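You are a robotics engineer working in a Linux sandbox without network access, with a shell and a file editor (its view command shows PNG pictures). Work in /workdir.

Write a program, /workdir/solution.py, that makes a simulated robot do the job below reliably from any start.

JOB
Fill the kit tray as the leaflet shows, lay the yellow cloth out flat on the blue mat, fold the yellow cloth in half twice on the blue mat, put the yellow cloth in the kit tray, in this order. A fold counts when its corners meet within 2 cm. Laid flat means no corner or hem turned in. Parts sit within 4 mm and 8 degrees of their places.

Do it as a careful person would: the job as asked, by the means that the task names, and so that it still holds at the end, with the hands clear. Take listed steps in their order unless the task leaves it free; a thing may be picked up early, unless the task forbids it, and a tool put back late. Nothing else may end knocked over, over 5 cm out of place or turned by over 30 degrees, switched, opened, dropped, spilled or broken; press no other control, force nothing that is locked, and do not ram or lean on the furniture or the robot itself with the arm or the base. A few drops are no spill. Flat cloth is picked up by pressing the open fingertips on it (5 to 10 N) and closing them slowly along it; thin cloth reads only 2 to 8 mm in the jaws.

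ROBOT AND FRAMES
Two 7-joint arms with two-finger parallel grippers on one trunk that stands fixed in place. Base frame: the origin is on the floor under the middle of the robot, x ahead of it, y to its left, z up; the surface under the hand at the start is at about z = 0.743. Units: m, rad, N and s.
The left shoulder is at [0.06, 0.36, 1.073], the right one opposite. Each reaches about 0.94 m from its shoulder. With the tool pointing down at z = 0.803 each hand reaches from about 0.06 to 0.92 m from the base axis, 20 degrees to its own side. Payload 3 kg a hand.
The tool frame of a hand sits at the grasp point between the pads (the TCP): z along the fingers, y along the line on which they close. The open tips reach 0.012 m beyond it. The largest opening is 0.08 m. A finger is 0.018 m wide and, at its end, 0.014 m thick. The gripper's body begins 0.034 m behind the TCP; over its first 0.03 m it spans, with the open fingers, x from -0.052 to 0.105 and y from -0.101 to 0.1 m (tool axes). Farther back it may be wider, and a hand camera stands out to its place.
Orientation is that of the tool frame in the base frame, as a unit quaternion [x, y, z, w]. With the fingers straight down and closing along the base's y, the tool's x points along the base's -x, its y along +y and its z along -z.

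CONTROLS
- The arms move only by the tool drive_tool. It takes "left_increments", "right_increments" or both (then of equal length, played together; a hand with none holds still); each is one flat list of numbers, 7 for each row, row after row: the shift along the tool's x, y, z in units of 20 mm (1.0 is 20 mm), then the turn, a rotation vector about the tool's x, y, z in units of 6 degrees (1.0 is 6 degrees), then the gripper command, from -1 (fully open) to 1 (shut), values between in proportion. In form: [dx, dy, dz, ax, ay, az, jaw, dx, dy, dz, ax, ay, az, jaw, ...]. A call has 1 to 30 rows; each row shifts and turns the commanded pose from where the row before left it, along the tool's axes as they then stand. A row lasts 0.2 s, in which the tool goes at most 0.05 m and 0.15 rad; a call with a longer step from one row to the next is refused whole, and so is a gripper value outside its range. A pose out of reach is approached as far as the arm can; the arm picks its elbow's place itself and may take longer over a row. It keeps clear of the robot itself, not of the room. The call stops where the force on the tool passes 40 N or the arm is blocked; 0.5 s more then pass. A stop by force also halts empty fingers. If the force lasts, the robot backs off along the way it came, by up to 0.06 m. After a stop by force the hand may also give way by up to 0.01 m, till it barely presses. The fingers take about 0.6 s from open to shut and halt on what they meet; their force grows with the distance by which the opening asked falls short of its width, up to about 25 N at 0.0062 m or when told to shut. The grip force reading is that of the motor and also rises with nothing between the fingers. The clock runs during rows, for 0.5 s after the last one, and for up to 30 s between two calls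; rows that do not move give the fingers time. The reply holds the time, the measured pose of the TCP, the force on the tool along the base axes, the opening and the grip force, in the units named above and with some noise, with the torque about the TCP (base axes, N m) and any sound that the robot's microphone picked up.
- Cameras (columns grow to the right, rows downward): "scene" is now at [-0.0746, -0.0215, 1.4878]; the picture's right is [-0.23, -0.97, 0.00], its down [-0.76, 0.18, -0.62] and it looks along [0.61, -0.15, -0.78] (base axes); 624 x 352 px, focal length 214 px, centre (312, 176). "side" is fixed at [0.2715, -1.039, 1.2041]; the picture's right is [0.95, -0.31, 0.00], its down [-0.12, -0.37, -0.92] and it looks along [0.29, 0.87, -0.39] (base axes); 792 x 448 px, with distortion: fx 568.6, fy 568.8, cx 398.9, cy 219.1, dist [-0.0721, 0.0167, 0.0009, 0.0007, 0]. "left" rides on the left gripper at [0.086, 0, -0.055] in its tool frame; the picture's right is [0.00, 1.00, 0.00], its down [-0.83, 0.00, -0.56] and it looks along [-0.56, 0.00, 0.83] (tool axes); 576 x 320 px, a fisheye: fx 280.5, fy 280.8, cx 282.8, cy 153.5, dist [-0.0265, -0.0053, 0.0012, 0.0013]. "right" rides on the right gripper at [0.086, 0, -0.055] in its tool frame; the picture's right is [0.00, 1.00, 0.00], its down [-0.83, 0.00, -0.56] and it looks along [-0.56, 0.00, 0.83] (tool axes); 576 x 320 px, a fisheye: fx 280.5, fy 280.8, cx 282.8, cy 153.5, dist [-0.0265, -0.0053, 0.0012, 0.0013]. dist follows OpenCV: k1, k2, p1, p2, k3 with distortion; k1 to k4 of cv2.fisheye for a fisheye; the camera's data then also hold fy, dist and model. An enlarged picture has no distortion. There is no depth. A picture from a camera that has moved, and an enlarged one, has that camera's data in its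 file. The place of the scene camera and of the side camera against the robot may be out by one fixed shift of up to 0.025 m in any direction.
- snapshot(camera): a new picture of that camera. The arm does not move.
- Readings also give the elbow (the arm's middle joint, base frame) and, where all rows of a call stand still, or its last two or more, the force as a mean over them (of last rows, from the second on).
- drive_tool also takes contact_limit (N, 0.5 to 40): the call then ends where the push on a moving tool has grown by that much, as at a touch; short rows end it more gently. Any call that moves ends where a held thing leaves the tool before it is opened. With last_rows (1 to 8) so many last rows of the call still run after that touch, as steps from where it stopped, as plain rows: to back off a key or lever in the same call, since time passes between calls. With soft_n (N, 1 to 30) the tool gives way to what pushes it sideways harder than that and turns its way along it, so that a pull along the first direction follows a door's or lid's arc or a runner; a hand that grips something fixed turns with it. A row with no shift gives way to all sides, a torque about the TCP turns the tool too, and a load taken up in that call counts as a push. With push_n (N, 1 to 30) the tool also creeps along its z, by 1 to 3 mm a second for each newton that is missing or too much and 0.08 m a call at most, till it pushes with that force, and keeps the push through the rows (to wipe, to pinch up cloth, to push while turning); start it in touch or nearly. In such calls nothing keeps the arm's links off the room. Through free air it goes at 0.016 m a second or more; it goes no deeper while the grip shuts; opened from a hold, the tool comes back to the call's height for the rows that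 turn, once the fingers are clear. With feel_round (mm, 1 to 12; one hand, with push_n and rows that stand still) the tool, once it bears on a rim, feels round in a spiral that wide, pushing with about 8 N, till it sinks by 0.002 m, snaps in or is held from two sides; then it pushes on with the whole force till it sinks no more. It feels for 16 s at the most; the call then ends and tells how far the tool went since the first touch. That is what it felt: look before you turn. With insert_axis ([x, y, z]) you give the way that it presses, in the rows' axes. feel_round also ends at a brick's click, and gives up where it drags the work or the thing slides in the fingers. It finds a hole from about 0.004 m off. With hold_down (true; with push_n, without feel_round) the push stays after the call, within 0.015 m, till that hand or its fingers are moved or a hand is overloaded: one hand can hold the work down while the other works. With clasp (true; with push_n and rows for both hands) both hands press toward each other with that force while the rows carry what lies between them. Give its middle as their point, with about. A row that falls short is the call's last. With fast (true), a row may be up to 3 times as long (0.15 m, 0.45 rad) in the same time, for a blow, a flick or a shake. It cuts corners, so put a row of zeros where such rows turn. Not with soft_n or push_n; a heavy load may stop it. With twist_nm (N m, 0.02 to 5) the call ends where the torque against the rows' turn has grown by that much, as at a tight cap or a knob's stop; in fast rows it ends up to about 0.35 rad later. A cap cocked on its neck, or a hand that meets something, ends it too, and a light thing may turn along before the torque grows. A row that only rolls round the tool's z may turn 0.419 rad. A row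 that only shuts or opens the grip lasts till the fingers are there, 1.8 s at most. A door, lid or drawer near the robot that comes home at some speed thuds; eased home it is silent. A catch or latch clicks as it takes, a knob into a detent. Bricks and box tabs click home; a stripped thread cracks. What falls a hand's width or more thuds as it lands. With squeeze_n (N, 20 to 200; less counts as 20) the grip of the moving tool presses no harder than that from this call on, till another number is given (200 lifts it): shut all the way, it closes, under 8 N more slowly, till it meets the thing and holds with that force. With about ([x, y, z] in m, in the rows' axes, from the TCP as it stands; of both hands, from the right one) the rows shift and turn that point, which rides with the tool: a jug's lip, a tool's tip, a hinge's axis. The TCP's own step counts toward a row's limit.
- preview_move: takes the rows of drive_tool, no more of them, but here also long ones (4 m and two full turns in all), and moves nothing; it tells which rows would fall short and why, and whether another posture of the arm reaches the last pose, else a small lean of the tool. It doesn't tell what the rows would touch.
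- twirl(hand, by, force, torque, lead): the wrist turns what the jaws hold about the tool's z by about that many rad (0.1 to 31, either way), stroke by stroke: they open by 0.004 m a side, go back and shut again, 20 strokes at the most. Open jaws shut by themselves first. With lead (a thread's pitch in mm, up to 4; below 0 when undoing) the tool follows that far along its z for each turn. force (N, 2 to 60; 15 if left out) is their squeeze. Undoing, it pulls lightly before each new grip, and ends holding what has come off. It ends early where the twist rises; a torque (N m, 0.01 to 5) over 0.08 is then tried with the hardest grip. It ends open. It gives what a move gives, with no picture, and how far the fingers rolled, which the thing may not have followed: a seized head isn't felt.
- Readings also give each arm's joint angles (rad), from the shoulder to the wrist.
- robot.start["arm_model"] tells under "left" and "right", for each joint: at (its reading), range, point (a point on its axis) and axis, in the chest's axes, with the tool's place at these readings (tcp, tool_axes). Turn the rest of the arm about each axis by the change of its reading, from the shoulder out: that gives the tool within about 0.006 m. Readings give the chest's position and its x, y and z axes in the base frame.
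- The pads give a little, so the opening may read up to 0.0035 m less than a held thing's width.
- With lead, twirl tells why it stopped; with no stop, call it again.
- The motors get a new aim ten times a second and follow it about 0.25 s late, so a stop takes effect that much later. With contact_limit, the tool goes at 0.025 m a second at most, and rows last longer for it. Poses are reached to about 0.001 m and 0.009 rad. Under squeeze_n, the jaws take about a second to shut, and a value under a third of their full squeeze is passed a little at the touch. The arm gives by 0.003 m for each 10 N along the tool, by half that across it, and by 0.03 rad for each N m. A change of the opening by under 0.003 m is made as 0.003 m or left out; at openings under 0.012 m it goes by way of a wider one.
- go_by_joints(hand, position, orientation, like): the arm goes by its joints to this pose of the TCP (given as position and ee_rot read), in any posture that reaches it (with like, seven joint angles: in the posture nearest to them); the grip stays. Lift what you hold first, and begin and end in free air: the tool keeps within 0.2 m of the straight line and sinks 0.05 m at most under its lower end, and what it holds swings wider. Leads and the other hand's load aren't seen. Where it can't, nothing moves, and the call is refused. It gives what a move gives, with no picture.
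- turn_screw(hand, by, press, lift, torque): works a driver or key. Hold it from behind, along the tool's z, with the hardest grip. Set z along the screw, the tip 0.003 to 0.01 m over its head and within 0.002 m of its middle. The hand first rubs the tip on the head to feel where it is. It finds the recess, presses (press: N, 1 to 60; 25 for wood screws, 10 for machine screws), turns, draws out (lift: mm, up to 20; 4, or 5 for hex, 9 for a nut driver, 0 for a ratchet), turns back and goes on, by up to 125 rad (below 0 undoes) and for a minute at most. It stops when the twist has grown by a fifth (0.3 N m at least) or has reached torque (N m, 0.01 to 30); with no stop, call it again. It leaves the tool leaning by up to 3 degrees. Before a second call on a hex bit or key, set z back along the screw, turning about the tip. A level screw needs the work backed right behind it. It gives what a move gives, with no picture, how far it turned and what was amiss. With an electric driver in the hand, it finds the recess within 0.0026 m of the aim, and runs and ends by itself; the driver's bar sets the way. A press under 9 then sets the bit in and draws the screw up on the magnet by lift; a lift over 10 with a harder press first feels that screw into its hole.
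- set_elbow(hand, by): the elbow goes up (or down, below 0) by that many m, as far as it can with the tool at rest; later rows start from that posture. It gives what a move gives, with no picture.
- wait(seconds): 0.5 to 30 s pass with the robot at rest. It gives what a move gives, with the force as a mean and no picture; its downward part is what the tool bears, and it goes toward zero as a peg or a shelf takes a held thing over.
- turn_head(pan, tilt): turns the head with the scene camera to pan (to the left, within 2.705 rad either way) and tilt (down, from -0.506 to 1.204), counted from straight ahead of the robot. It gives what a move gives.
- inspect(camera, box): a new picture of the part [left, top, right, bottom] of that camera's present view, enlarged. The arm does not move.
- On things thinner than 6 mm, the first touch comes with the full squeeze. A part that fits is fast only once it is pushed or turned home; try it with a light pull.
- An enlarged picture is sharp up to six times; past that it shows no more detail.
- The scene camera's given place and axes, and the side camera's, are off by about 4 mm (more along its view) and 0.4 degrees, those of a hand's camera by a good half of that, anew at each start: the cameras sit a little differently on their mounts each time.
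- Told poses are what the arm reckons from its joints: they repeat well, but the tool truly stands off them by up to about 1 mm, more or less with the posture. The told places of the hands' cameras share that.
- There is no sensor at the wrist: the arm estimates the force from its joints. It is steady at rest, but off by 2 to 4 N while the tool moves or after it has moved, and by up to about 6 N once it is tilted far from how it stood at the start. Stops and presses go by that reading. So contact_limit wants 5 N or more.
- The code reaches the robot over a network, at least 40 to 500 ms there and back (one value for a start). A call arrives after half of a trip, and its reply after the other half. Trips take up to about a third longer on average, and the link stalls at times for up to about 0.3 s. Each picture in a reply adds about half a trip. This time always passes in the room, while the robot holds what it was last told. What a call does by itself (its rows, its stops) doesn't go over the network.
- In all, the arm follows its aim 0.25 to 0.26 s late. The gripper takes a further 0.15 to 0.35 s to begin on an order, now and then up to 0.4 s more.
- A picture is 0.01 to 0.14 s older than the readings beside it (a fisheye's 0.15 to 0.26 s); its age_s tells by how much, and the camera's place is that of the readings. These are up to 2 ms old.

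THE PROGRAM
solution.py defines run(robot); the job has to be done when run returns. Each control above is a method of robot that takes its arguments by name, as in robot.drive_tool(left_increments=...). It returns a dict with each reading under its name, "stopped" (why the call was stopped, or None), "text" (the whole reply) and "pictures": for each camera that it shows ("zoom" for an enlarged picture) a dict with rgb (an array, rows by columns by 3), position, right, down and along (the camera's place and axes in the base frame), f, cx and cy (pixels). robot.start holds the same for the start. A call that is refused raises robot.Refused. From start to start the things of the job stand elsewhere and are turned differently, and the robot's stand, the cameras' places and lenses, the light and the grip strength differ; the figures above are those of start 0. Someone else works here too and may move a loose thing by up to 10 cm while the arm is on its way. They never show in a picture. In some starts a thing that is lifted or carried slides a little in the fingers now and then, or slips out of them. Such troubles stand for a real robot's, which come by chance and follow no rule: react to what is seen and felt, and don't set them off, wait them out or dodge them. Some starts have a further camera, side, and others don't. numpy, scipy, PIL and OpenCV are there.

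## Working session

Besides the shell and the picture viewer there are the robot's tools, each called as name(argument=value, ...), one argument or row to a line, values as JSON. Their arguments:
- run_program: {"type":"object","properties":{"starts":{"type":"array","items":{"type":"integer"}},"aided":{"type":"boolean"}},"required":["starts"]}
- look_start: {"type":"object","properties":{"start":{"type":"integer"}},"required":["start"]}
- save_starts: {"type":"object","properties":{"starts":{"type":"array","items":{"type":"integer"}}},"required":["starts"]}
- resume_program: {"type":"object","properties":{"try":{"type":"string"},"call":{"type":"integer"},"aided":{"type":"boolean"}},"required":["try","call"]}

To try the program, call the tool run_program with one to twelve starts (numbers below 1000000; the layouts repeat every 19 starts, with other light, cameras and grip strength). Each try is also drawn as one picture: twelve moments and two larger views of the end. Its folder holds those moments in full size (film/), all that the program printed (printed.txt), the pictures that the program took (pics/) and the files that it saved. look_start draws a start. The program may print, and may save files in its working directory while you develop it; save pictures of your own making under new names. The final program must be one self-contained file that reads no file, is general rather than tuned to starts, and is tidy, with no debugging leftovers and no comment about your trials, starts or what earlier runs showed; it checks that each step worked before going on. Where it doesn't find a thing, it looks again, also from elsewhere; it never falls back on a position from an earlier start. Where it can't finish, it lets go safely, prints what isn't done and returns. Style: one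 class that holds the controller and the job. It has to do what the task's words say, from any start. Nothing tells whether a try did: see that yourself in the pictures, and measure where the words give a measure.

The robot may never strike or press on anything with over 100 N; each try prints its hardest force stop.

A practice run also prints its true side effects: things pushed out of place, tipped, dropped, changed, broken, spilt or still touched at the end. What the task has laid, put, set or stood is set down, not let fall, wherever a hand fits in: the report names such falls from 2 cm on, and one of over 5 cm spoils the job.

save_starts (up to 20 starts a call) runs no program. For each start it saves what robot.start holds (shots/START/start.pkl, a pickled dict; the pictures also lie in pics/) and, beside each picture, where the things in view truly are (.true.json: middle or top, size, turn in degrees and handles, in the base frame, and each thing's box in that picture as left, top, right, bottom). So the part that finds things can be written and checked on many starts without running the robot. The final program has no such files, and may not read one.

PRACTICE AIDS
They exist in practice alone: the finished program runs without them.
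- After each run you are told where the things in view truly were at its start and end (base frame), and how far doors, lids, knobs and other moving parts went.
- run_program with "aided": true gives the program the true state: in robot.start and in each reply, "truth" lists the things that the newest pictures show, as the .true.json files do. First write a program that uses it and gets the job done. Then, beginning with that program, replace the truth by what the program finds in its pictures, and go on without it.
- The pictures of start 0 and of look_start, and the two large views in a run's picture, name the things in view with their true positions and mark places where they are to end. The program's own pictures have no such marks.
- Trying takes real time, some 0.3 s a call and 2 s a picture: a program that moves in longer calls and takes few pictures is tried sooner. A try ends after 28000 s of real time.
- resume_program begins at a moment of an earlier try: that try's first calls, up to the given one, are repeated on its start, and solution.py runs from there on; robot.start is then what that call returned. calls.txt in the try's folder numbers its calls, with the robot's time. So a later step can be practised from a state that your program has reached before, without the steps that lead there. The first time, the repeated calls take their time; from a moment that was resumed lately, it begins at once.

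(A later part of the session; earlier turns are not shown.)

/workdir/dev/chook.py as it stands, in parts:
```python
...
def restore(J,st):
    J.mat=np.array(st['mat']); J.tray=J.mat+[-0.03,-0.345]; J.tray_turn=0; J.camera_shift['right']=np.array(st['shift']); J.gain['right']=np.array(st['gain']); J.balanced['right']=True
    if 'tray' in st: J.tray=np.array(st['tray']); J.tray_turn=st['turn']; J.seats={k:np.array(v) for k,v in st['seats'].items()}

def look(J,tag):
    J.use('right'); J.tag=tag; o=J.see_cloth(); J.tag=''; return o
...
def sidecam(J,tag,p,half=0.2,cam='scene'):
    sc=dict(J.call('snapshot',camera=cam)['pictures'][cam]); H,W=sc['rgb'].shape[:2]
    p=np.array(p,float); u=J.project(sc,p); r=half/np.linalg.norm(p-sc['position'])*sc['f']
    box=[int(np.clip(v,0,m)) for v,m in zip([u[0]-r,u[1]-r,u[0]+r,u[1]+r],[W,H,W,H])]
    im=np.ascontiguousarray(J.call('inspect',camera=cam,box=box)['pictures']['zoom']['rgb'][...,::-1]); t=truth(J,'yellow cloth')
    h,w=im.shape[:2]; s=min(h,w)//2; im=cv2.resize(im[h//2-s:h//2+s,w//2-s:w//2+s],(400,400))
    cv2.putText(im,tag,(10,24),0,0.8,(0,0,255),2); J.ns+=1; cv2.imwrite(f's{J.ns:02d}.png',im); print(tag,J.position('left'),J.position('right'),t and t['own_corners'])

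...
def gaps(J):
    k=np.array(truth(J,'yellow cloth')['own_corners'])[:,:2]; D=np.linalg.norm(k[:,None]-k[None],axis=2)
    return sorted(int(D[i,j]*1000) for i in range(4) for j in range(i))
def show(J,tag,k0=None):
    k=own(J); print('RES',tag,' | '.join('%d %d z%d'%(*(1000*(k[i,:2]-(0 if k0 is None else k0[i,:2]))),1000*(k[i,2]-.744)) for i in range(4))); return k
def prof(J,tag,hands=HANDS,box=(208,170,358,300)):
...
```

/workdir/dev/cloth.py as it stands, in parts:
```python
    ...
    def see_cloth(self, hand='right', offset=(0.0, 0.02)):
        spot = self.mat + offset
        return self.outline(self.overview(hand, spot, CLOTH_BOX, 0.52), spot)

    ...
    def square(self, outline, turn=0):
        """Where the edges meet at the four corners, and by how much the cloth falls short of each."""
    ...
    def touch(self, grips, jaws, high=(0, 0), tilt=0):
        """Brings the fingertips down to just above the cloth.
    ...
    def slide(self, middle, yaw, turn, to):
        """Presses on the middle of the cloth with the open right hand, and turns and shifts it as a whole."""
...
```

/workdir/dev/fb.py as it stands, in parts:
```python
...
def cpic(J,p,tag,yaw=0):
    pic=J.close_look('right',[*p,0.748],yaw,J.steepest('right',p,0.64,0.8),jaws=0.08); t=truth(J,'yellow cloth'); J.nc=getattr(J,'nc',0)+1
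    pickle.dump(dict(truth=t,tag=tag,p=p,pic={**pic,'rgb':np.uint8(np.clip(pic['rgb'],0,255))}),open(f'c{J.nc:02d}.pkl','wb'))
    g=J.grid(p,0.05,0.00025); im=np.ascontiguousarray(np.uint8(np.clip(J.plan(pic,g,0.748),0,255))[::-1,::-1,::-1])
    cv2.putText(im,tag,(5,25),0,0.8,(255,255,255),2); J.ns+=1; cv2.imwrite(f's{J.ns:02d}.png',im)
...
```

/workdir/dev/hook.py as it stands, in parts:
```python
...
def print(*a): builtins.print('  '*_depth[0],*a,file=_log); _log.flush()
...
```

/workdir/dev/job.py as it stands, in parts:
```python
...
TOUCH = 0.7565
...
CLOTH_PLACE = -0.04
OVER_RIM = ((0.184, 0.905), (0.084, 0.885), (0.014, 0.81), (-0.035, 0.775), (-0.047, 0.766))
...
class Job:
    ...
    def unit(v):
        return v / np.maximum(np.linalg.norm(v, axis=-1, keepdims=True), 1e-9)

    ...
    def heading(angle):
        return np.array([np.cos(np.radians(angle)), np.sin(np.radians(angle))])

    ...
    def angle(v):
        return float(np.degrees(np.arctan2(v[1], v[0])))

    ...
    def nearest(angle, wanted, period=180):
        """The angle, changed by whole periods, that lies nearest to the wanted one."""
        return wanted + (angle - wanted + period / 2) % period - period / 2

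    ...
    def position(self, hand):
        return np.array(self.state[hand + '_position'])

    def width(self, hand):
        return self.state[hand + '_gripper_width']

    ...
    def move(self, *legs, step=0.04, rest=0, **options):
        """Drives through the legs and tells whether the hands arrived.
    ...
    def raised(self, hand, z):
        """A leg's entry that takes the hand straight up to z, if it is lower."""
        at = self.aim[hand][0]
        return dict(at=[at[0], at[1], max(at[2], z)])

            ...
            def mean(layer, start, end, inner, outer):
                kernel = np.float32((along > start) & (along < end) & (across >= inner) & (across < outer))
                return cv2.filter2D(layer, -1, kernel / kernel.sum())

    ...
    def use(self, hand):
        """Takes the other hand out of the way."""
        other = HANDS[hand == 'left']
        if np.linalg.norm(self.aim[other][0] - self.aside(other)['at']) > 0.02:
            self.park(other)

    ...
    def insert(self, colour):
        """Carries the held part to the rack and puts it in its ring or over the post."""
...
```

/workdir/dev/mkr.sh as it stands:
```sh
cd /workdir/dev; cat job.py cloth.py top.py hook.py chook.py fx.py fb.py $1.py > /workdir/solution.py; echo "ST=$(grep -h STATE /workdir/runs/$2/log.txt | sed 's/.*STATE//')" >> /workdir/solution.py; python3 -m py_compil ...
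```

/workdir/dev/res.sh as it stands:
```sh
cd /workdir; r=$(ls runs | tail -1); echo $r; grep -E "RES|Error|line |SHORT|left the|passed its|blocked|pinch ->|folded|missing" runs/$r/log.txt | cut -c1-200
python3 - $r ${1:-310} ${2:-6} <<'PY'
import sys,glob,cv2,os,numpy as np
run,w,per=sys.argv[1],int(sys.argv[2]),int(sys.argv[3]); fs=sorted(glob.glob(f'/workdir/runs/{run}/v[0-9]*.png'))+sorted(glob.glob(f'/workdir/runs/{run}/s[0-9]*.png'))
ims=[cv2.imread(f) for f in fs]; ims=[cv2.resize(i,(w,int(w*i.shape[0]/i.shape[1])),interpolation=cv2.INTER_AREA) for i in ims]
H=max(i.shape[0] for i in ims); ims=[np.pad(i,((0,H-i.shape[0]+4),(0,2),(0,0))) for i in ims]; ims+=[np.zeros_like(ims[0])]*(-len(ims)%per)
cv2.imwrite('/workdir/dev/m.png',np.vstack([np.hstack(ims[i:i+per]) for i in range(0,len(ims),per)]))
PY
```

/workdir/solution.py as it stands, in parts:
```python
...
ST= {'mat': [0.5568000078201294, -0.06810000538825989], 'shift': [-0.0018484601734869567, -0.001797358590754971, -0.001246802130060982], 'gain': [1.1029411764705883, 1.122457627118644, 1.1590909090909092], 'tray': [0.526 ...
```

View /workdir/dev/m.png

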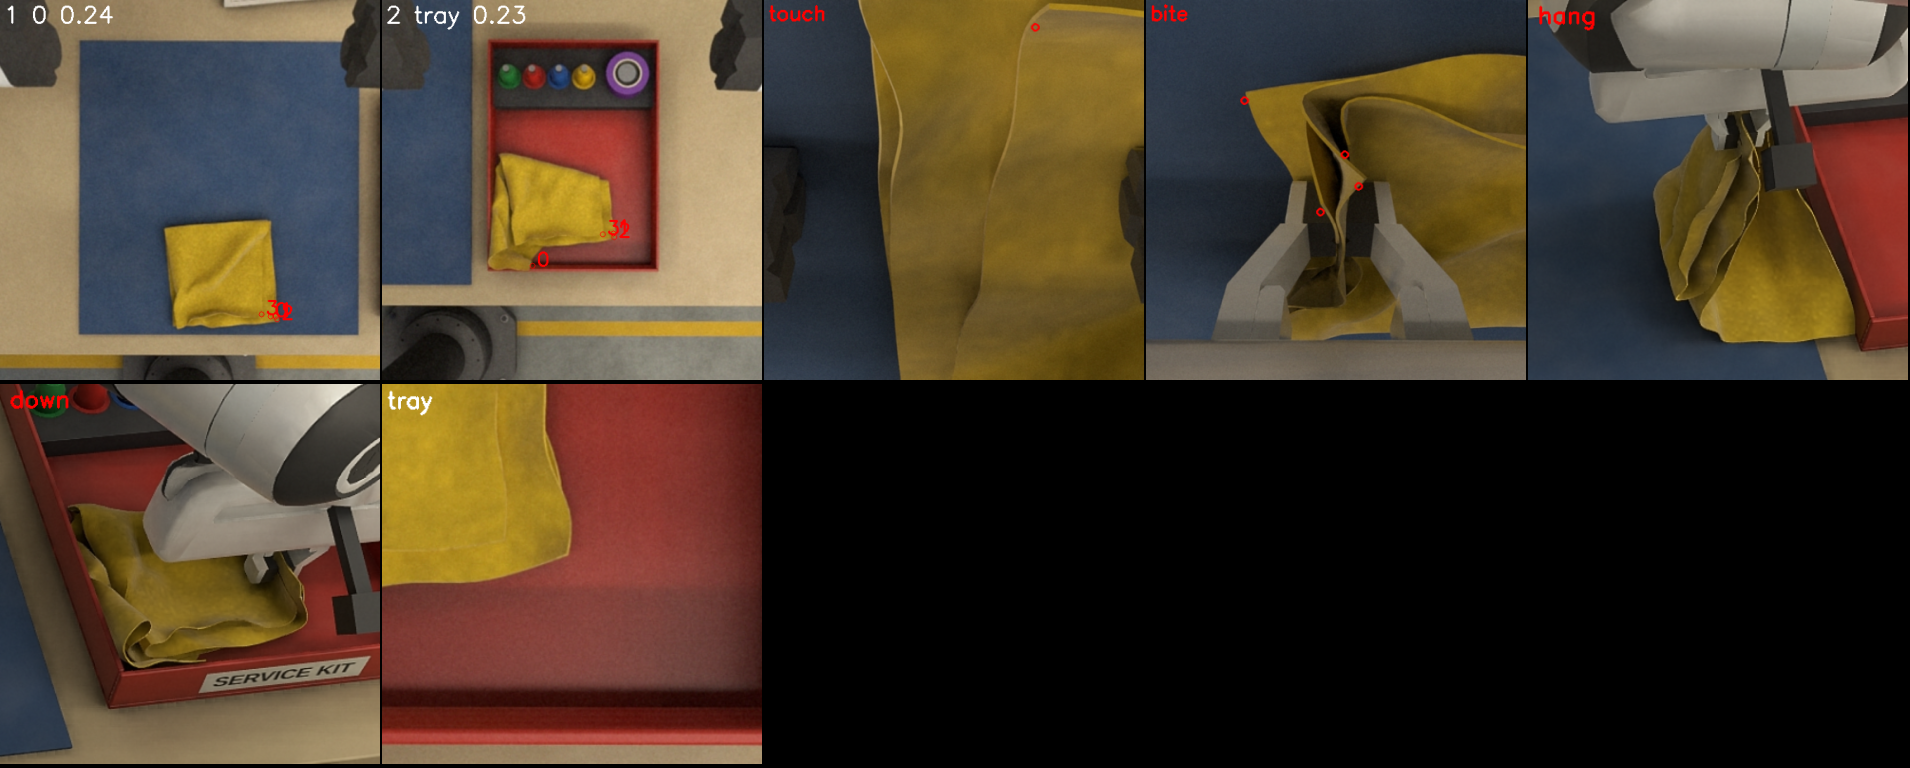

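```bash
cd /workdir; grep -h "push_n" runs/05[2-7]_start32/log.txt | cut -c1-170 | head -40; cd dev; cat >> fb.py <<'E'
def carry(J,spot_off,yaw,back=0.02,jaws=0.05,turn_open=None):
    along, left = J.heading(J.tray_turn), J.heading(J.tray_turn + 90); place = J.tray + CLOTH_PLACE * along
    legs = [{'right': dict(at=[*place + (y+back) * left+spot_off*along, z-0.003], yaw=yaw,roll=0)} for y, z in OVER_RIM]
    J.move({'right': J.raised('right', OVER_RIM[0][1])}, legs[0], step=0.02, rest=2); show(J,'hang'); sidecam(J,'hang',J.position('right')-[0,0,0.06],0.14)
    J.move(*legs[1:], step=0.02); show(J,'down')
    at=J.aim['right'][0]; J.move({'right':dict(at=at-[*back*left,0],jaws=jaws),'rows':4},rest=2); J.move({'right':J.raised('right',0.85)},step=0.02)
    show(J,'free'); J.tag='tray'; o=J.see_cloth('right',place-J.mat); print('RES',gaps(J),J.ncall); return o
def bite4(J,o,side,frac,B=0.04,D=0.004,force=10,wish=50):
    ends = J.square(o)[0][list(side)]; inward = J.heading(J.angle(ends[1] - ends[0]) + 90)
    spot = ends[0]+frac*(ends[1]-ends[0]) + B * inward; yaw=J.nearest(J.angle(inward)-90,wish); sg=J.heading(yaw+90)@inward
    tl=lambda w:np.degrees(np.arcsin(D/(max(w,0.012)+0.014)))
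    J.use('right'); jaws=B+0.012; J.touch({'right':(spot-inward*jaws/2,yaw)},jaws,inward,tl(jaws))
    J.move({'right':{},'rows':6},push_n=force); z=J.aim['right'][0][2]
    J.move(*[{'right':dict(at=[*spot-inward*w/2,z],jaws=w,roll=sg*tl(w)),'rows':2} for w in np.linspace(jaws,0,6)[1:]],rest=8,push_n=force)
    print('RES w',J.width('right')); show(J,'bitten'); prof(J,'bite',('right',),(143,120,423,310)); return yaw,J.angle(inward)
def pinch4(J,o,side,frac,inset,jaws,force):
    ends = J.square(o)[0][list(side)]; inward = J.heading(J.angle(ends[1] - ends[0]) + 90)
    spot = ends[0]+frac*(ends[1]-ends[0]) + inset * inward; yaw=J.nearest(J.angle(inward),90)
    J.use('right'); J.touch({'right':(spot,yaw)},jaws)
    J.move({'right':{},'rows':6},{'right':dict(jaws=0.0),'rows':8},rest=8,push_n=force)
    print('RES w',J.width('right')); show(J,'bitten'); prof(J,'bite',('right',),(143,120,423,310)); return yaw,J.angle(inward)
E
cat > d3.py <<'E'
def dev(J):
    restore(J,ST); o=look(J,'0'); y,a=bite4(J,o,(0,1),0.35); carry(J,-0.022,y+90-a)
E
sh mkr.sh d3 048_start32
```

```text
 ~ 4 {'push_n': 9}  l[0.6486, 0.0661, 0.7563] F[1.9, 1.4, 8.7] w0.0022 r[0.6626, -0.1728, 0.756] F[1.5, -0.6, 9.1] w0.005
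 ~ 9 {'push_n': 5}  l[0.3672, 0.0492, 0.7592] F[0.4, 0.0, 3.8] w0.0401 r[0.3822, -0.2008, 0.7573] F[0.4, 0.9, 4.3] w0.0403
 ~ 16 {'push_n': 9}  r[0.4281, -0.2127, 0.756] F[-2.9, -2.2, 9.2] w0.0521
 ~ 18 {'push_n': 9}  r[0.4273, -0.2007, 0.7565] F[-1.0, -3.0, 9.0] w0.0254
 ~ 20 {'push_n': 9}  r[0.4265, -0.1941, 0.7564] F[-5.7, 0.1, 15.5] w0.012
 ~ 22 {'push_n': 9}  r[0.4258, -0.188, 0.7567] F[-0.9, -0.5, 3.6] w0.0024
 ~ 28 {'push_n': 5}  r[0.4041, 0.0904, 0.7576] F[-0.9, -2.0, 5.1] w0.0398
 ~ 9 {'push_n': 7}  r[0.5269, -0.0676, 0.7566] F[-1.0, 0.8, 5.4] w0.0799
 ~ 4 {'push_n': 9}  l[0.6596, 0.0024, 0.7558] F[-1.6, 1.1, 9.0] w0.0509 r[0.6654, -0.1089, 0.7559] F[-2.8, -2.6, 10.4] w0.0511
 ~ 7 {'push_n': 9}  l[0.6445, 0.0018, 0.7564] F[1.7, 2.7, 9.9] w0.0166 r[0.6493, -0.1087, 0.7564] F[1.0, 0.6, 9.4] w0.0166
 ~ 10 {'push_n': 9}  l[0.6328, 0.0019, 0.7563] F[2.2, -0.1, 7.9] w0.0108 r[0.6385, -0.1101, 0.7565] F[0.9, 0.1, 9.6] w0.005
 ~ 18 {'push_n': 5}  l[0.3482, -0.0142, 0.7596] F[-0.8, 0.1, 3.1] w0.0499 r[0.3525, -0.1263, 0.7581] F[-1.8, -0.6, 4.8] w0.0499
 ~ 4 {'push_n': 9}  l[0.6342, -0.0004, 0.7563] F[2.9, 1.0, 10.1] w0.0024 r[0.641, -0.1095, 0.7566] F[1.4, 0.4, 8.8] w0.0067
 ~ 9 {'push_n': 5}  l[0.3491, -0.0176, 0.7613] F[-0.5, 0.3, 0.8] w0.0499 r[0.3519, -0.1308, 0.7581] F[-0.7, -1.2, 4.2] w0.0499
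 ~ 22 {'push_n': 9}  r[0.444, -0.1288, 0.7576] F[-1.3, -0.7, 9.0] w0.0067
 ~ 6 {'push_n': 5}  l[0.3802, -0.0213, 0.7583] F[-0.8, -0.3, 5.2] w0.0 r[0.3913, -0.1498, 0.7582] F[-1.8, 2.7, 4.6] w0.0
 ~ 22 {'push_n': 9}  r[0.4977, -0.0729, 0.7576] F[-1.1, -0.6, 9.3] w0.0026
 ~ 6 {'push_n': 10}  r[0.4212, -0.1359, 0.7569] F[-2.0, 0.1, 8.4] w0.054
 ~ 8 {'push_n': 10}  r[0.4186, -0.1093, 0.7574] F[-0.9, -1.9, 9.8] w0.0026
```

resume_program(
  try="055_start32",
  call=239,
  aided=true,
)

```text
start 32: the program ran to its end; ended at 541 s after 20 calls; force stops 0; side effects: none; picture: runs/058_start32/film.png
truly, at the start (base frame, m): green service fuse middle [0.515, 0.286, 0.765], turned -145.0 degrees; red service fuse middle [0.492, 0.34, 0.765], turned 35.0 degrees; blue service fuse middle [0.385, 0.276, 0.765], turned 121.0 degrees; yellow service fuse middle [0.453, 0.168, 0.765], turned 53.0 degrees; purple tape roll middle [0.441, 0.429, 0.749], turned -129.0 degrees; yellow cloth middle [0.649, 0.293, 0.757], its own corners [[0.666, 0.39, 0.741], [0.646, 0.3, 0.741], [0.603, 0.157, 0.741], [0.578, 0.321, 0.742]], 26% lying open; blue mat top [0.56, -0.07, 0.743], turned -90.0 degrees; kit tray top [0.49, -0.415, 0.744], turned -90.0 degrees; service kit leaflet middle [0.933, -0.275, 0.873], turned -84.0 degrees; kit tray middle [0.53, -0.415, 0.76], turned -90.0 degrees
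truly, at the end (base frame, m): green service fuse middle [0.639, -0.328, 0.769], turned -118.0 degrees; red service fuse middle [0.639, -0.361, 0.769], turned 64.0 degrees; blue service fuse middle [0.64, -0.396, 0.769], turned 129.0 degrees; yellow service fuse middle [0.639, -0.429, 0.769], turned 70.0 degrees; purple tape roll middle [0.639, -0.486, 0.771], turned -102.0 degrees; yellow cloth middle [0.471, -0.374, 0.753], its own corners [[0.392, -0.363, 0.769], [0.426, -0.461, 0.756], [0.415, -0.45, 0.76], [0.42, -0.447, 0.757]], 22% lying open; blue mat top [0.56, -0.07, 0.743], turned -90.0 degrees; kit tray top [0.49, -0.415, 0.744], turned -90.0 degrees; kit tray middle [0.53, -0.415, 0.76], turned -90.0 degrees
```

```bash
cd /workdir/dev; sh res.sh 380 4; cp m.png m1.png; cat > d3.py <<'E'
def dev(J):
    restore(J,ST); o=look(J,'0'); y,a=pinch4(J,o,(0,1),0.4,0.028,0.06,24); carry(J,-0.015,y+90-a,back=0.0,jaws=0.05)
E
sh mkr.sh d3 048_start32
```

```text
058_start32
 RES w 0.0031
 RES bitten 376 -123 z-1 | 380 -120 z15 | 379 -112 z27 | 377 -110 z20
 RES hang 371 -262 z0 | 425 -221 z151 | 420 -194 z163 | 431 -188 z159
 RES down 360 -330 z35 | 444 -459 z4 | 421 -445 z31 | 425 -438 z26
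 RES free 392 -363 z25 | 426 -461 z12 | 415 -450 z16 | 420 -447 z13
 RES [5, 15, 15, 88, 89, 103] 20
```

resume_program(
  try="055_start32",
  call=239,
  aided=true,
)

```text
start 32: the program ran to its end; ended at 539 s after 18 calls; force stops 1, the hardest at 40 N; side effects: none; picture: runs/059_start32/film.png
truly, at the start (base frame, m): green service fuse middle [0.515, 0.286, 0.765], turned -145.0 degrees; red service fuse middle [0.492, 0.34, 0.765], turned 35.0 degrees; blue service fuse middle [0.385, 0.276, 0.765], turned 121.0 degrees; yellow service fuse middle [0.453, 0.168, 0.765], turned 53.0 degrees; purple tape roll middle [0.441, 0.429, 0.749], turned -129.0 degrees; yellow cloth middle [0.649, 0.293, 0.757], its own corners [[0.666, 0.39, 0.741], [0.646, 0.3, 0.741], [0.603, 0.157, 0.741], [0.578, 0.321, 0.742]], 26% lying open; blue mat top [0.56, -0.07, 0.743], turned -90.0 degrees; kit tray top [0.49, -0.415, 0.744], turned -90.0 degrees; service kit leaflet middle [0.933, -0.275, 0.873], turned -84.0 degrees; kit tray middle [0.53, -0.415, 0.76], turned -90.0 degrees
truly, at the end (base frame, m): green service fuse middle [0.639, -0.328, 0.769], turned -118.0 degrees; red service fuse middle [0.639, -0.361, 0.769], turned 64.0 degrees; blue service fuse middle [0.64, -0.396, 0.769], turned 129.0 degrees; yellow service fuse middle [0.639, -0.429, 0.769], turned 70.0 degrees; purple tape roll middle [0.639, -0.486, 0.771], turned -102.0 degrees; yellow cloth middle [0.437, -0.074, 0.747], its own corners [[0.377, -0.144, 0.744], [0.376, -0.151, 0.749], [0.373, -0.153, 0.757], [0.382, -0.131, 0.755]], 26% lying open; blue mat top [0.56, -0.07, 0.743], turned -90.0 degrees; kit tray top [0.49, -0.415, 0.744], turned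 -90.0 degrees; kit tray middle [0.53, -0.415, 0.76], turned -90.0 degrees
```

```bash
cd /workdir/dev; sh res.sh 380 4; cp m.png m2.png; cat > d3.py <<'E'
def dev(J):
    restore(J,ST); o=look(J,'0'); y,a=bite4(J,o,(2,3),0.5,wish=-10); carry(J,0,y+J.nearest(90-a,180,360))
E
sh mkr.sh d3 048_start32
```

```text
059_start32
 ~ 5 {'push_n': 24} stopped in row 7 (right hand): the force on the tool passed its limit at 40 r[0.4278, -0.1202, 0.7588] F[-0.7, 1.0, 6.0] w0.0492
 RES w 0.0492
 RES bitten 380 -144 z-1 | 380 -151 z1 | 375 -151 z12 | 382 -129 z1
 RES hang 377 -144 z0 | 376 -151 z5 | 373 -153 z13 | 382 -131 z11
 RES down 377 -144 z0 | 376 -151 z5 | 373 -153 z13 | 382 -131 z11
 RES free 377 -144 z0 | 376 -151 z5 | 373 -153 z13 | 382 -131 z11
 RES [3, 7, 9, 13, 20, 23] 18
```

resume_program(
  try="055_start32",
  call=239,
  aided=true,
)

```text
start 32: the program ran to its end; ended at 553 s after 22 calls; force stops 0; side effects: none; picture: runs/060_start32/film.png
truly, at the start (base frame, m): green service fuse middle [0.515, 0.286, 0.765], turned -145.0 degrees; red service fuse middle [0.492, 0.34, 0.765], turned 35.0 degrees; blue service fuse middle [0.385, 0.276, 0.765], turned 121.0 degrees; yellow service fuse middle [0.453, 0.168, 0.765], turned 53.0 degrees; purple tape roll middle [0.441, 0.429, 0.749], turned -129.0 degrees; yellow cloth middle [0.649, 0.293, 0.757], its own corners [[0.666, 0.39, 0.741], [0.646, 0.3, 0.741], [0.603, 0.157, 0.741], [0.578, 0.321, 0.742]], 26% lying open; blue mat top [0.56, -0.07, 0.743], turned -90.0 degrees; kit tray top [0.49, -0.415, 0.744], turned -90.0 degrees; service kit leaflet middle [0.933, -0.275, 0.873], turned -84.0 degrees; kit tray middle [0.53, -0.415, 0.76], turned -90.0 degrees
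truly, at the end (base frame, m): green service fuse middle [0.639, -0.328, 0.769], turned -118.0 degrees; red service fuse middle [0.639, -0.361, 0.769], turned 64.0 degrees; blue service fuse middle [0.64, -0.396, 0.769], turned 129.0 degrees; yellow service fuse middle [0.639, -0.429, 0.769], turned 70.0 degrees; purple tape roll middle [0.639, -0.486, 0.771], turned -102.0 degrees; yellow cloth middle [0.485, -0.376, 0.75], its own corners [[0.514, -0.305, 0.759], [0.548, -0.307, 0.764], [0.55, -0.305, 0.776], [0.542, -0.323, 0.758]], 24% lying open; blue mat top [0.56, -0.07, 0.743], turned -90.0 degrees; kit tray top [0.49, -0.415, 0.744], turned -90.0 degrees; kit tray middle [0.53, -0.415, 0.76], turned -90.0 degrees
```

```bash
cd /workdir/dev; sh res.sh 380 4; cat > vs.py <<'E'
import sys,cv2,numpy as np
ims=[cv2.imread(f'/workdir/dev/{n}.png') for n in sys.argv[1:]]; W=max(i.shape[1] for i in ims)
cv2.imwrite('/workdir/dev/m.png',np.vstack([np.pad(i,((0,0),(0,W-i.shape[1]),(0,0))) for i in ims]))
E
python3 vs.py m1 m2 m
```

```text
060_start32
 RES w 0.0072
 RES bitten 378 -170 z0 | 378 -177 z6 | 375 -179 z14 | 386 -155 z16
 RES hang 499 -243 z0 | 512 -242 z1 | 518 -240 z0 | 526 -189 z27
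 SHORT {right:{at:(0.4866,-0.4399,0.763),yaw:180,roll:0}} [0.4806, 0.4399, 1.12] [0.4869, -0.4266, 0.7742]
 RES down 514 -305 z16 | 548 -307 z20 | 550 -305 z32 | 541 -322 z15
 RES free 514 -305 z15 | 548 -307 z20 | 550 -305 z32 | 542 -323 z14
 RES [2, 17, 19, 33, 34, 36] 22
```

View /workdir/dev/m.png

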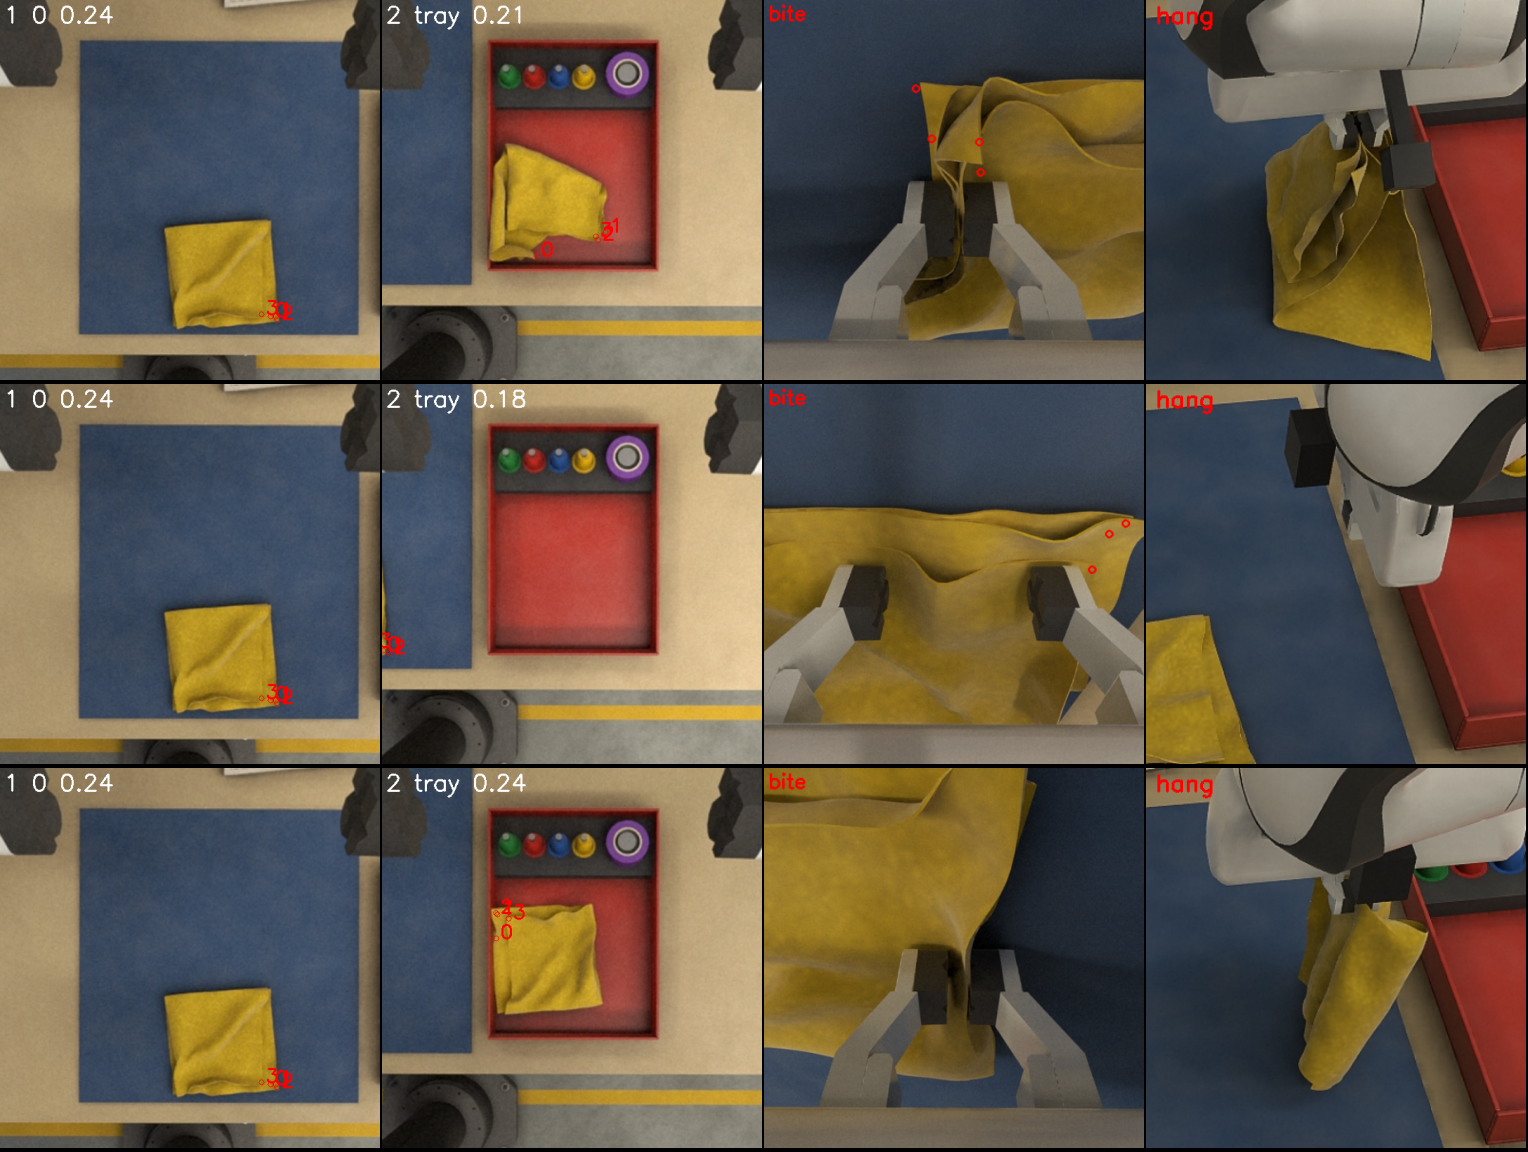

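```bash
cd /workdir/dev; cat >> fb.py <<'E'
def drag(J,path,back=0.02,jaws=0.05,cams=(1,2)):
    along, left = J.heading(J.tray_turn), J.heading(J.tray_turn + 90); place = J.tray + CLOTH_PLACE * along
    legs = [{'right': dict(at=[*place + y * left, z], yaw=J.tray_turn,roll=0)} for y, z in path]
    at=J.aim['right'][0]; legs.insert(0,{'right':dict(at=at+[*-0.012*left,0.02])})
    for i,l in enumerate(legs):
        J.move(l,step=0.015)
        if i in cams: sidecam(J,f'leg{i}',J.position('right')+[0,0.05,-0.03],0.14)
    show(J,'down')
    at=J.aim['right'][0]; J.move({'right':dict(at=at-[*back*left,0],jaws=jaws),'rows':4},rest=2); J.move({'right':J.raised('right',0.85)},step=0.02)
    show(J,'free'); J.tag='tray'; o=J.see_cloth('right',place-J.mat); print('RES',gaps(J),J.ncall); return o
E
cat > d3.py <<'E'
def dev(J):
    restore(J,ST); o=look(J,'0'); P=J.square(o)[0]; a=J.angle(P[3]+P[2]-P[0]-P[1]); J.slide(P.mean(0),a-45,-90-a,J.mat+[-0.07,-0.06]); o=look(J,'1'); show(J,'slid'); print('RES',gaps(J),J.ncall)
    y,a=bite4(J,o,(0,1),0.5,B=0.036,D=0.0015,wish=0); o=drag(J,((0.13,0.81),(0.06,0.812),(-0.01,0.79),(-0.05,0.768),(-0.055,0.763)),back=0.015,jaws=0.04,cams=(2,3)); cpic(J,J.square(o)[0][2],'tray')
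E
sh mkr.sh d3 048_start32
```

```text
(no output)
```

resume_program(
  try="055_start32",
  call=239,
  aided=true,
)

```text
start 32: the program ran to its end; ended at 574 s after 36 calls; force stops 0; side effects: none; picture: runs/061_start32/film.png
truly, at the start (base frame, m): green service fuse middle [0.515, 0.286, 0.765], turned -145.0 degrees; red service fuse middle [0.492, 0.34, 0.765], turned 35.0 degrees; blue service fuse middle [0.385, 0.276, 0.765], turned 121.0 degrees; yellow service fuse middle [0.453, 0.168, 0.765], turned 53.0 degrees; purple tape roll middle [0.441, 0.429, 0.749], turned -129.0 degrees; yellow cloth middle [0.649, 0.293, 0.757], its own corners [[0.666, 0.39, 0.741], [0.646, 0.3, 0.741], [0.603, 0.157, 0.741], [0.578, 0.321, 0.742]], 26% lying open; blue mat top [0.56, -0.07, 0.743], turned -90.0 degrees; kit tray top [0.49, -0.415, 0.744], turned -90.0 degrees; service kit leaflet middle [0.933, -0.275, 0.873], turned -84.0 degrees; kit tray middle [0.53, -0.415, 0.76], turned -90.0 degrees
truly, at the end (base frame, m): green service fuse middle [0.639, -0.328, 0.769], turned -118.0 degrees; red service fuse middle [0.639, -0.361, 0.769], turned 64.0 degrees; blue service fuse middle [0.64, -0.396, 0.769], turned 129.0 degrees; yellow service fuse middle [0.639, -0.429, 0.769], turned 70.0 degrees; purple tape roll middle [0.639, -0.486, 0.771], turned -102.0 degrees; yellow cloth middle [0.483, -0.411, 0.752], its own corners [[0.43, -0.356, 0.745], [0.428, -0.479, 0.745], [0.42, -0.501, 0.751], [0.42, -0.481, 0.752]], 24% lying open; blue mat top [0.56, -0.07, 0.743], turned -90.0 degrees; kit tray top [0.49, -0.415, 0.744], turned -90.0 degrees; kit tray middle [0.53, -0.415, 0.76], turned -90.0 degrees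; service kit leaflet middle [0.933, -0.275, 0.873], turned -84.0 degrees
```

```bash
sh /workdir/dev/res.sh 380 4
```

```text
061_start32
 RES slid 376 -144 z0 | 376 -151 z5 | 372 -153 z13 | 379 -131 z14
 RES [4, 7, 9, 13, 20, 23] 13
 RES w 0.0041
 RES bitten 403 -136 z19 | 405 -138 z25 | 403 -135 z41 | 387 -121 z29
 RES down 430 -356 z1 | 430 -479 z1 | 435 -502 z2 | 425 -479 z22
 RES free 430 -356 z1 | 428 -479 z1 | 420 -501 z7 | 420 -481 z8
 RES [8, 20, 23, 123, 125, 145] 34
```

View /workdir/dev/m.png

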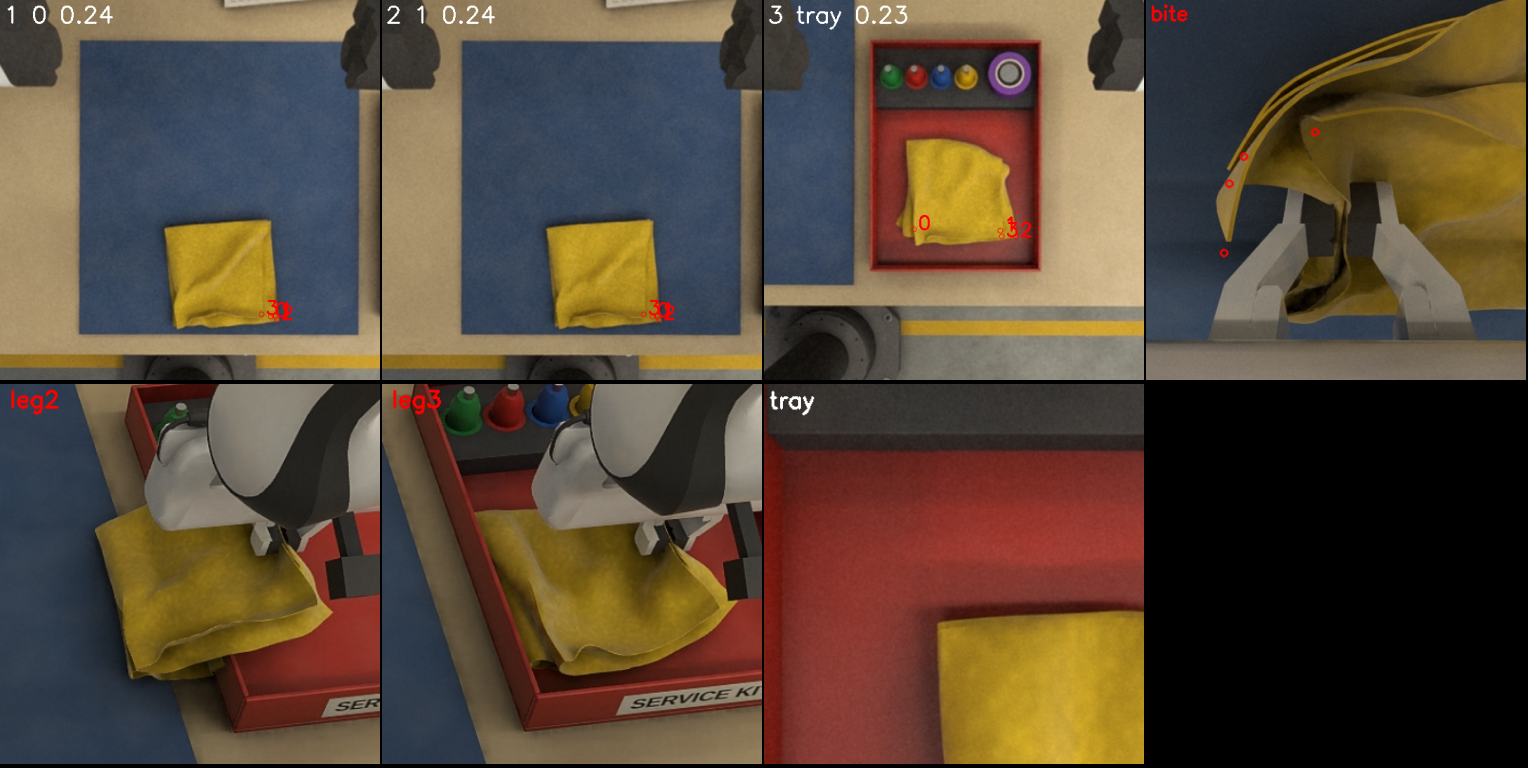

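```bash
cd /workdir; cat runs/061_start32/log.txt | cut -c1-260 | head -20; sed -n 1,16p runs/061_start32/calls.txt | cut -c1-200; tail -38 runs/061_start32/calls.txt | head -14 | cut -c1-220
```

```text
 VIEW 1 0 c=3 area 0.238 (0.26, [7, 23, 4, 13, 10, 20], 0.768) j3 0.122 1.923
 ~ 6 {'push_n': 7}  r[0.4389, -0.0719, 0.7607] F[-1.3, 0.1, 0.9] w0.078
 VIEW 2 1 c=12 area 0.239 (0.26, [7, 23, 4, 13, 10, 20], 0.768) j3 0.122 0.48
 RES slid 376 -144 z0 | 376 -151 z5 | 372 -153 z13 | 379 -131 z14
 RES [4, 7, 9, 13, 20, 23] 13
 ~ 15 {'push_n': 10}  r[0.4417, -0.1322, 0.7565] F[-1.8, -2.8, 11.3] w0.048
 ~ 16 {'push_n': 10}  r[0.4397, -0.1108, 0.7572] F[0.1, -2.9, 7.9] w0.0041
 RES w 0.0041
 RES bitten 403 -136 z19 | 405 -138 z25 | 403 -135 z41 | 387 -121 z29
 leg2 [0.4805 0.44   1.1196] [ 0.4868 -0.3523  0.8109] [[0.426, -0.3, 0.744], [0.433, -0.365, 0.78], [0.441, -0.384, 0.778], [0.422, -0.356, 0.815]]
 leg3 [0.4805 0.4399 1.1197] [ 0.4876 -0.4234  0.7897] [[0.426, -0.324, 0.745], [0.433, -0.443, 0.762], [0.444, -0.465, 0.769], [0.428, -0.441, 0.782]]
 RES down 430 -356 z1 | 430 -479 z1 | 435 -502 z2 | 425 -479 z22
 RES free 430 -356 z1 | 428 -479 z1 | 420 -501 z7 | 420 -481 z8
 VIEW 3 tray c=34 area 0.226 (0.24, [123, 20, 23, 125, 145, 8], 0.775) j3 0.122 0.342
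 RES [8, 20, 23, 123, 125, 145] 34
 end t 573.2 calls 36 real 95
1 1.8 s drive_tool
2 3.9 s drive_tool
3 4.1 s snapshot
4 7.0 s drive_tool
5 7.2 s snapshot
6 7.5 s inspect
7 13.3 s drive_tool
8 13.5 s inspect
9 20.5 s drive_tool
10 22.4 s drive_tool
11 22.6 s inspect
12 26.5 s drive_tool
13 28.6 s drive_tool
14 28.8 s inspect
15 31.8 s drive_tool
16 36.4 s drive_tool
238 506.9 s drive_tool
239 507.1 s inspect
240 509.8 s drive_tool
241 512.9 s drive_tool
242 513.1 s inspect
243 520.1 s drive_tool
244 522.4 s drive_tool
245 523.3 s drive_tool
246 524.6 s drive_tool
247 531.3 s drive_tool
248 532.2 s drive_tool
249 537.1 s go_by_joints
250 540.3 s drive_tool
251 540.4 s inspect
```

```bash
cd /workdir/dev; cat > d3.py <<'E'
def dev(J):
    restore(J,ST); o=look(J,'0'); P=J.square(o)[0]; a=J.angle(P[3]+P[2]-P[0]-P[1]); c=J.mat+[-0.07,-0.03]; J.slide(P.mean(0),90,-90,c); J.slide(c,90,-a,J.mat+[-0.07,-0.06]); print('RES call',J.ncall); o=look(J,'1'); show(J,'slid'); print('RES',gaps(J),J.ncall)
    y,a=bite4(J,o,(0,1),0.5,B=0.036,D=0.0015,wish=0); o=drag(J,((0.13,0.81),(0.06,0.812),(-0.01,0.79),(-0.05,0.768),(-0.055,0.763)),back=0.015,jaws=0.04,cams=(2,3)); cpic(J,J.square(o)[0][2],'tray')
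E
sh mkr.sh d3 048_start32
```

```text
(no output)
```

resume_program(
  try="055_start32",
  call=239,
  aided=true,
)

```text
start 32: the program ran to its end; ended at 576 s after 37 calls; force stops 0; side effects: none; picture: runs/062_start32/film.png
truly, at the start (base frame, m): green service fuse middle [0.515, 0.286, 0.765], turned -145.0 degrees; red service fuse middle [0.492, 0.34, 0.765], turned 35.0 degrees; blue service fuse middle [0.385, 0.276, 0.765], turned 121.0 degrees; yellow service fuse middle [0.453, 0.168, 0.765], turned 53.0 degrees; purple tape roll middle [0.441, 0.429, 0.749], turned -129.0 degrees; yellow cloth middle [0.649, 0.293, 0.757], its own corners [[0.666, 0.39, 0.741], [0.646, 0.3, 0.741], [0.603, 0.157, 0.741], [0.578, 0.321, 0.742]], 26% lying open; blue mat top [0.56, -0.07, 0.743], turned -90.0 degrees; kit tray top [0.49, -0.415, 0.744], turned -90.0 degrees; service kit leaflet middle [0.933, -0.275, 0.873], turned -84.0 degrees; kit tray middle [0.53, -0.415, 0.76], turned -90.0 degrees
truly, at the end (base frame, m): green service fuse middle [0.639, -0.328, 0.769], turned -118.0 degrees; red service fuse middle [0.639, -0.361, 0.769], turned 64.0 degrees; blue service fuse middle [0.64, -0.396, 0.769], turned 129.0 degrees; yellow service fuse middle [0.639, -0.429, 0.769], turned 70.0 degrees; purple tape roll middle [0.639, -0.486, 0.771], turned -102.0 degrees; yellow cloth middle [0.491, -0.41, 0.749], its own corners [[0.554, -0.33, 0.745], [0.56, -0.34, 0.755], [0.566, -0.349, 0.755], [0.554, -0.367, 0.766]], 27% lying open; blue mat top [0.56, -0.07, 0.743], turned -90.0 degrees; kit tray top [0.49, -0.415, 0.744], turned -90.0 degrees; kit tray middle [0.53, -0.415, 0.76], turned -90.0 degrees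; service kit leaflet middle [0.933, -0.275, 0.873], turned -84.0 degrees
```

```bash
sh /workdir/dev/res.sh 380 4
```

```text
062_start32
 RES call 9
 RES slid 554 -59 z0 | 555 -54 z7 | 559 -50 z13 | 519 -85 z29
 RES [5, 5, 10, 43, 47, 53] 13
 RES w 0.0115
 RES bitten 561 -60 z0 | 562 -55 z5 | 565 -48 z10 | 523 -79 z29
 RES down 555 -327 z1 | 561 -336 z11 | 567 -345 z11 | 554 -364 z21
 RES free 554 -330 z1 | 560 -340 z11 | 566 -349 z11 | 554 -367 z22
 RES [10, 11, 21, 22, 27, 36] 35
```

View /workdir/dev/m.png

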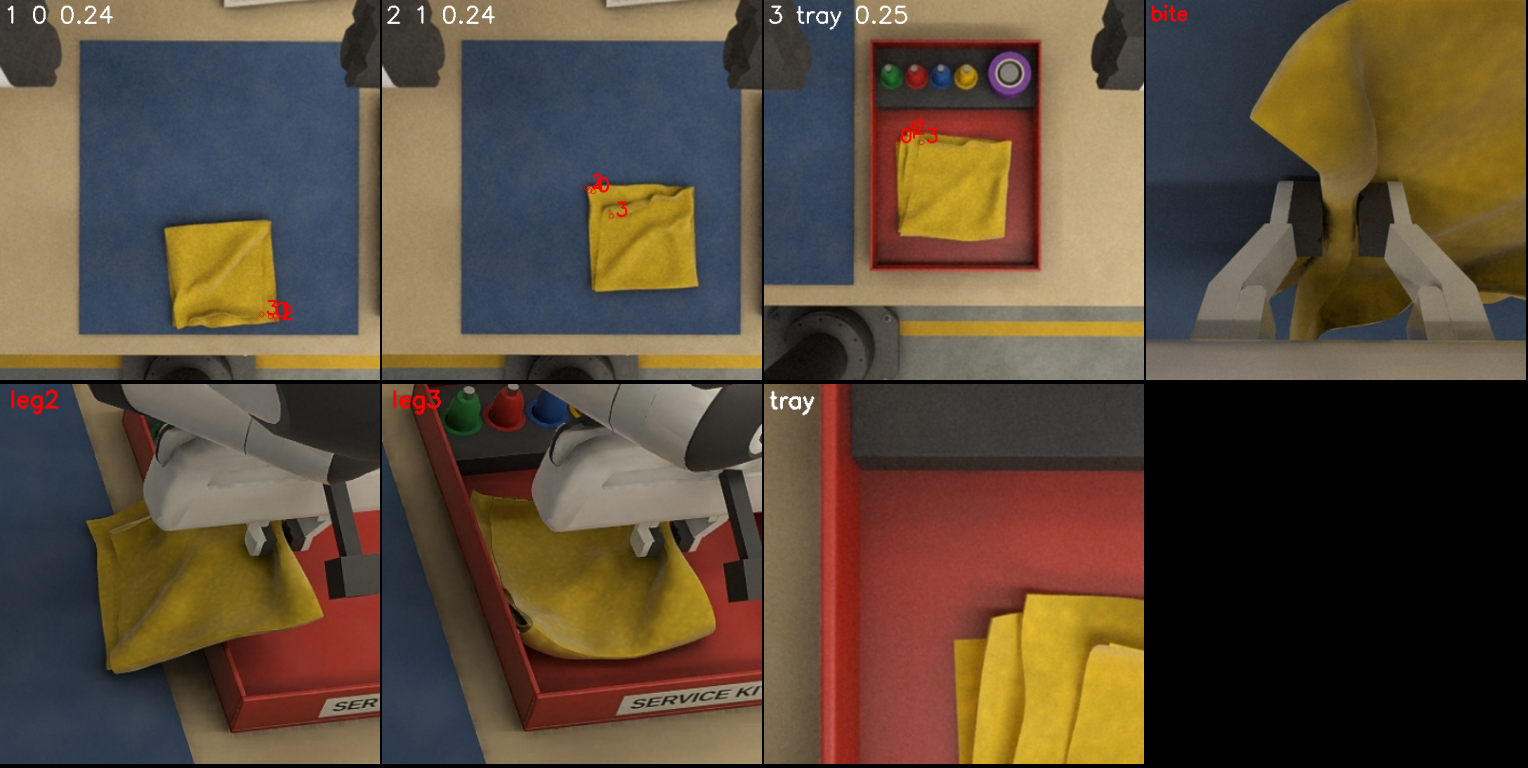

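```bash
cd /workdir; grep -h -A3 "^ *stow" runs/048_start*/log.txt | grep -E "pinch|push_n" | cut -c1-150; grep -h "push_n" runs/062_start32/log.txt | cut -c1-150; cd dev; cat >> fb.py <<'E'
def stowP(J,o,u,v,turn,jaws=0.08,force=10,rows=8,lift=0.85,lead=(0,0)):
    """u from near edge, v from right edge"""
    nr,fr,fl,nl=J.square(o)[0]; ex=J.unit(fr+fl-nr-nl); ey=J.unit(nl+fl-nr-fr); spot=nr+u*ex+v*ey; yaw=J.angle(ex)+turn; c=(nr+fr+fl+nl)/4
    J.use('right'); J.touch({'right':(spot,yaw)},jaws)
    J.move({'right':{},'rows':6},{'right':dict(jaws=0.0),'rows':rows},rest=10,push_n=force)
    print('RES w',J.width('right')); show(J,'bitten'); prof(J,'bite',('right',),(143,120,423,310))
    place = J.tray + CLOTH_PLACE * J.heading(J.tray_turn) + spot-c
    J.move({'right':J.raised('right',lift)},step=0.01); print('RES w',J.width('right')); show(J,'hang'); sidecam(J,'hang',J.position('right')-[0,0,0.04],0.14)
    J.move({'right':dict(at=[*place-lead,lift])},step=0.025); J.move({'right':dict(at=[*place,TOUCH+0.005])},step=0.01); show(J,'down'); sidecam(J,'down',J.position('right'),0.14)
    J.move({'right':{},'rows':5},{'right':dict(jaws=jaws),'rows':8},rest=5,push_n=5); J.move({'right':J.raised('right',0.85)},step=0.02)
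    show(J,'free'); J.tag='tray'; o=J.see_cloth('right',place-J.mat); print('RES',gaps(J),J.ncall); return o
E
cat > d3.py <<'E'
def dev(J):
    restore(J,ST); o=look(J,'0'); stowP(J,o,0.075,0.075,0)
E
sh mkr.sh d3 048_start32
```

```text
   ~ 392 {'push_n': 9}  r[0.491, -0.1392, 0.7575] F[-1.6, -2.6, 9.1] w0.0026
   ~ 233 {'push_n': 9}  r[0.4704, -0.0488, 0.7572] F[-0.1, -2.0, 10.3] w0.0038
   ~ 346 {'push_n': 9}  r[0.534, 0.0119, 0.757] F[-2.9, -1.5, 10.3] w0.0042
 ~ 5 {'push_n': 7}  r[0.4872, -0.0977, 0.7584] F[-2.1, 0.0, 8.0] w0.078
 ~ 8 {'push_n': 7}  r[0.4875, -0.1274, 0.7582] F[-1.3, 0.9, 5.3] w0.078
 ~ 15 {'push_n': 10}  r[0.4923, -0.1901, 0.7567] F[-2.2, -1.5, 11.7] w0.0478
 ~ 16 {'push_n': 10}  r[0.4899, -0.1659, 0.757] F[0.5, -3.3, 9.7] w0.0115
```

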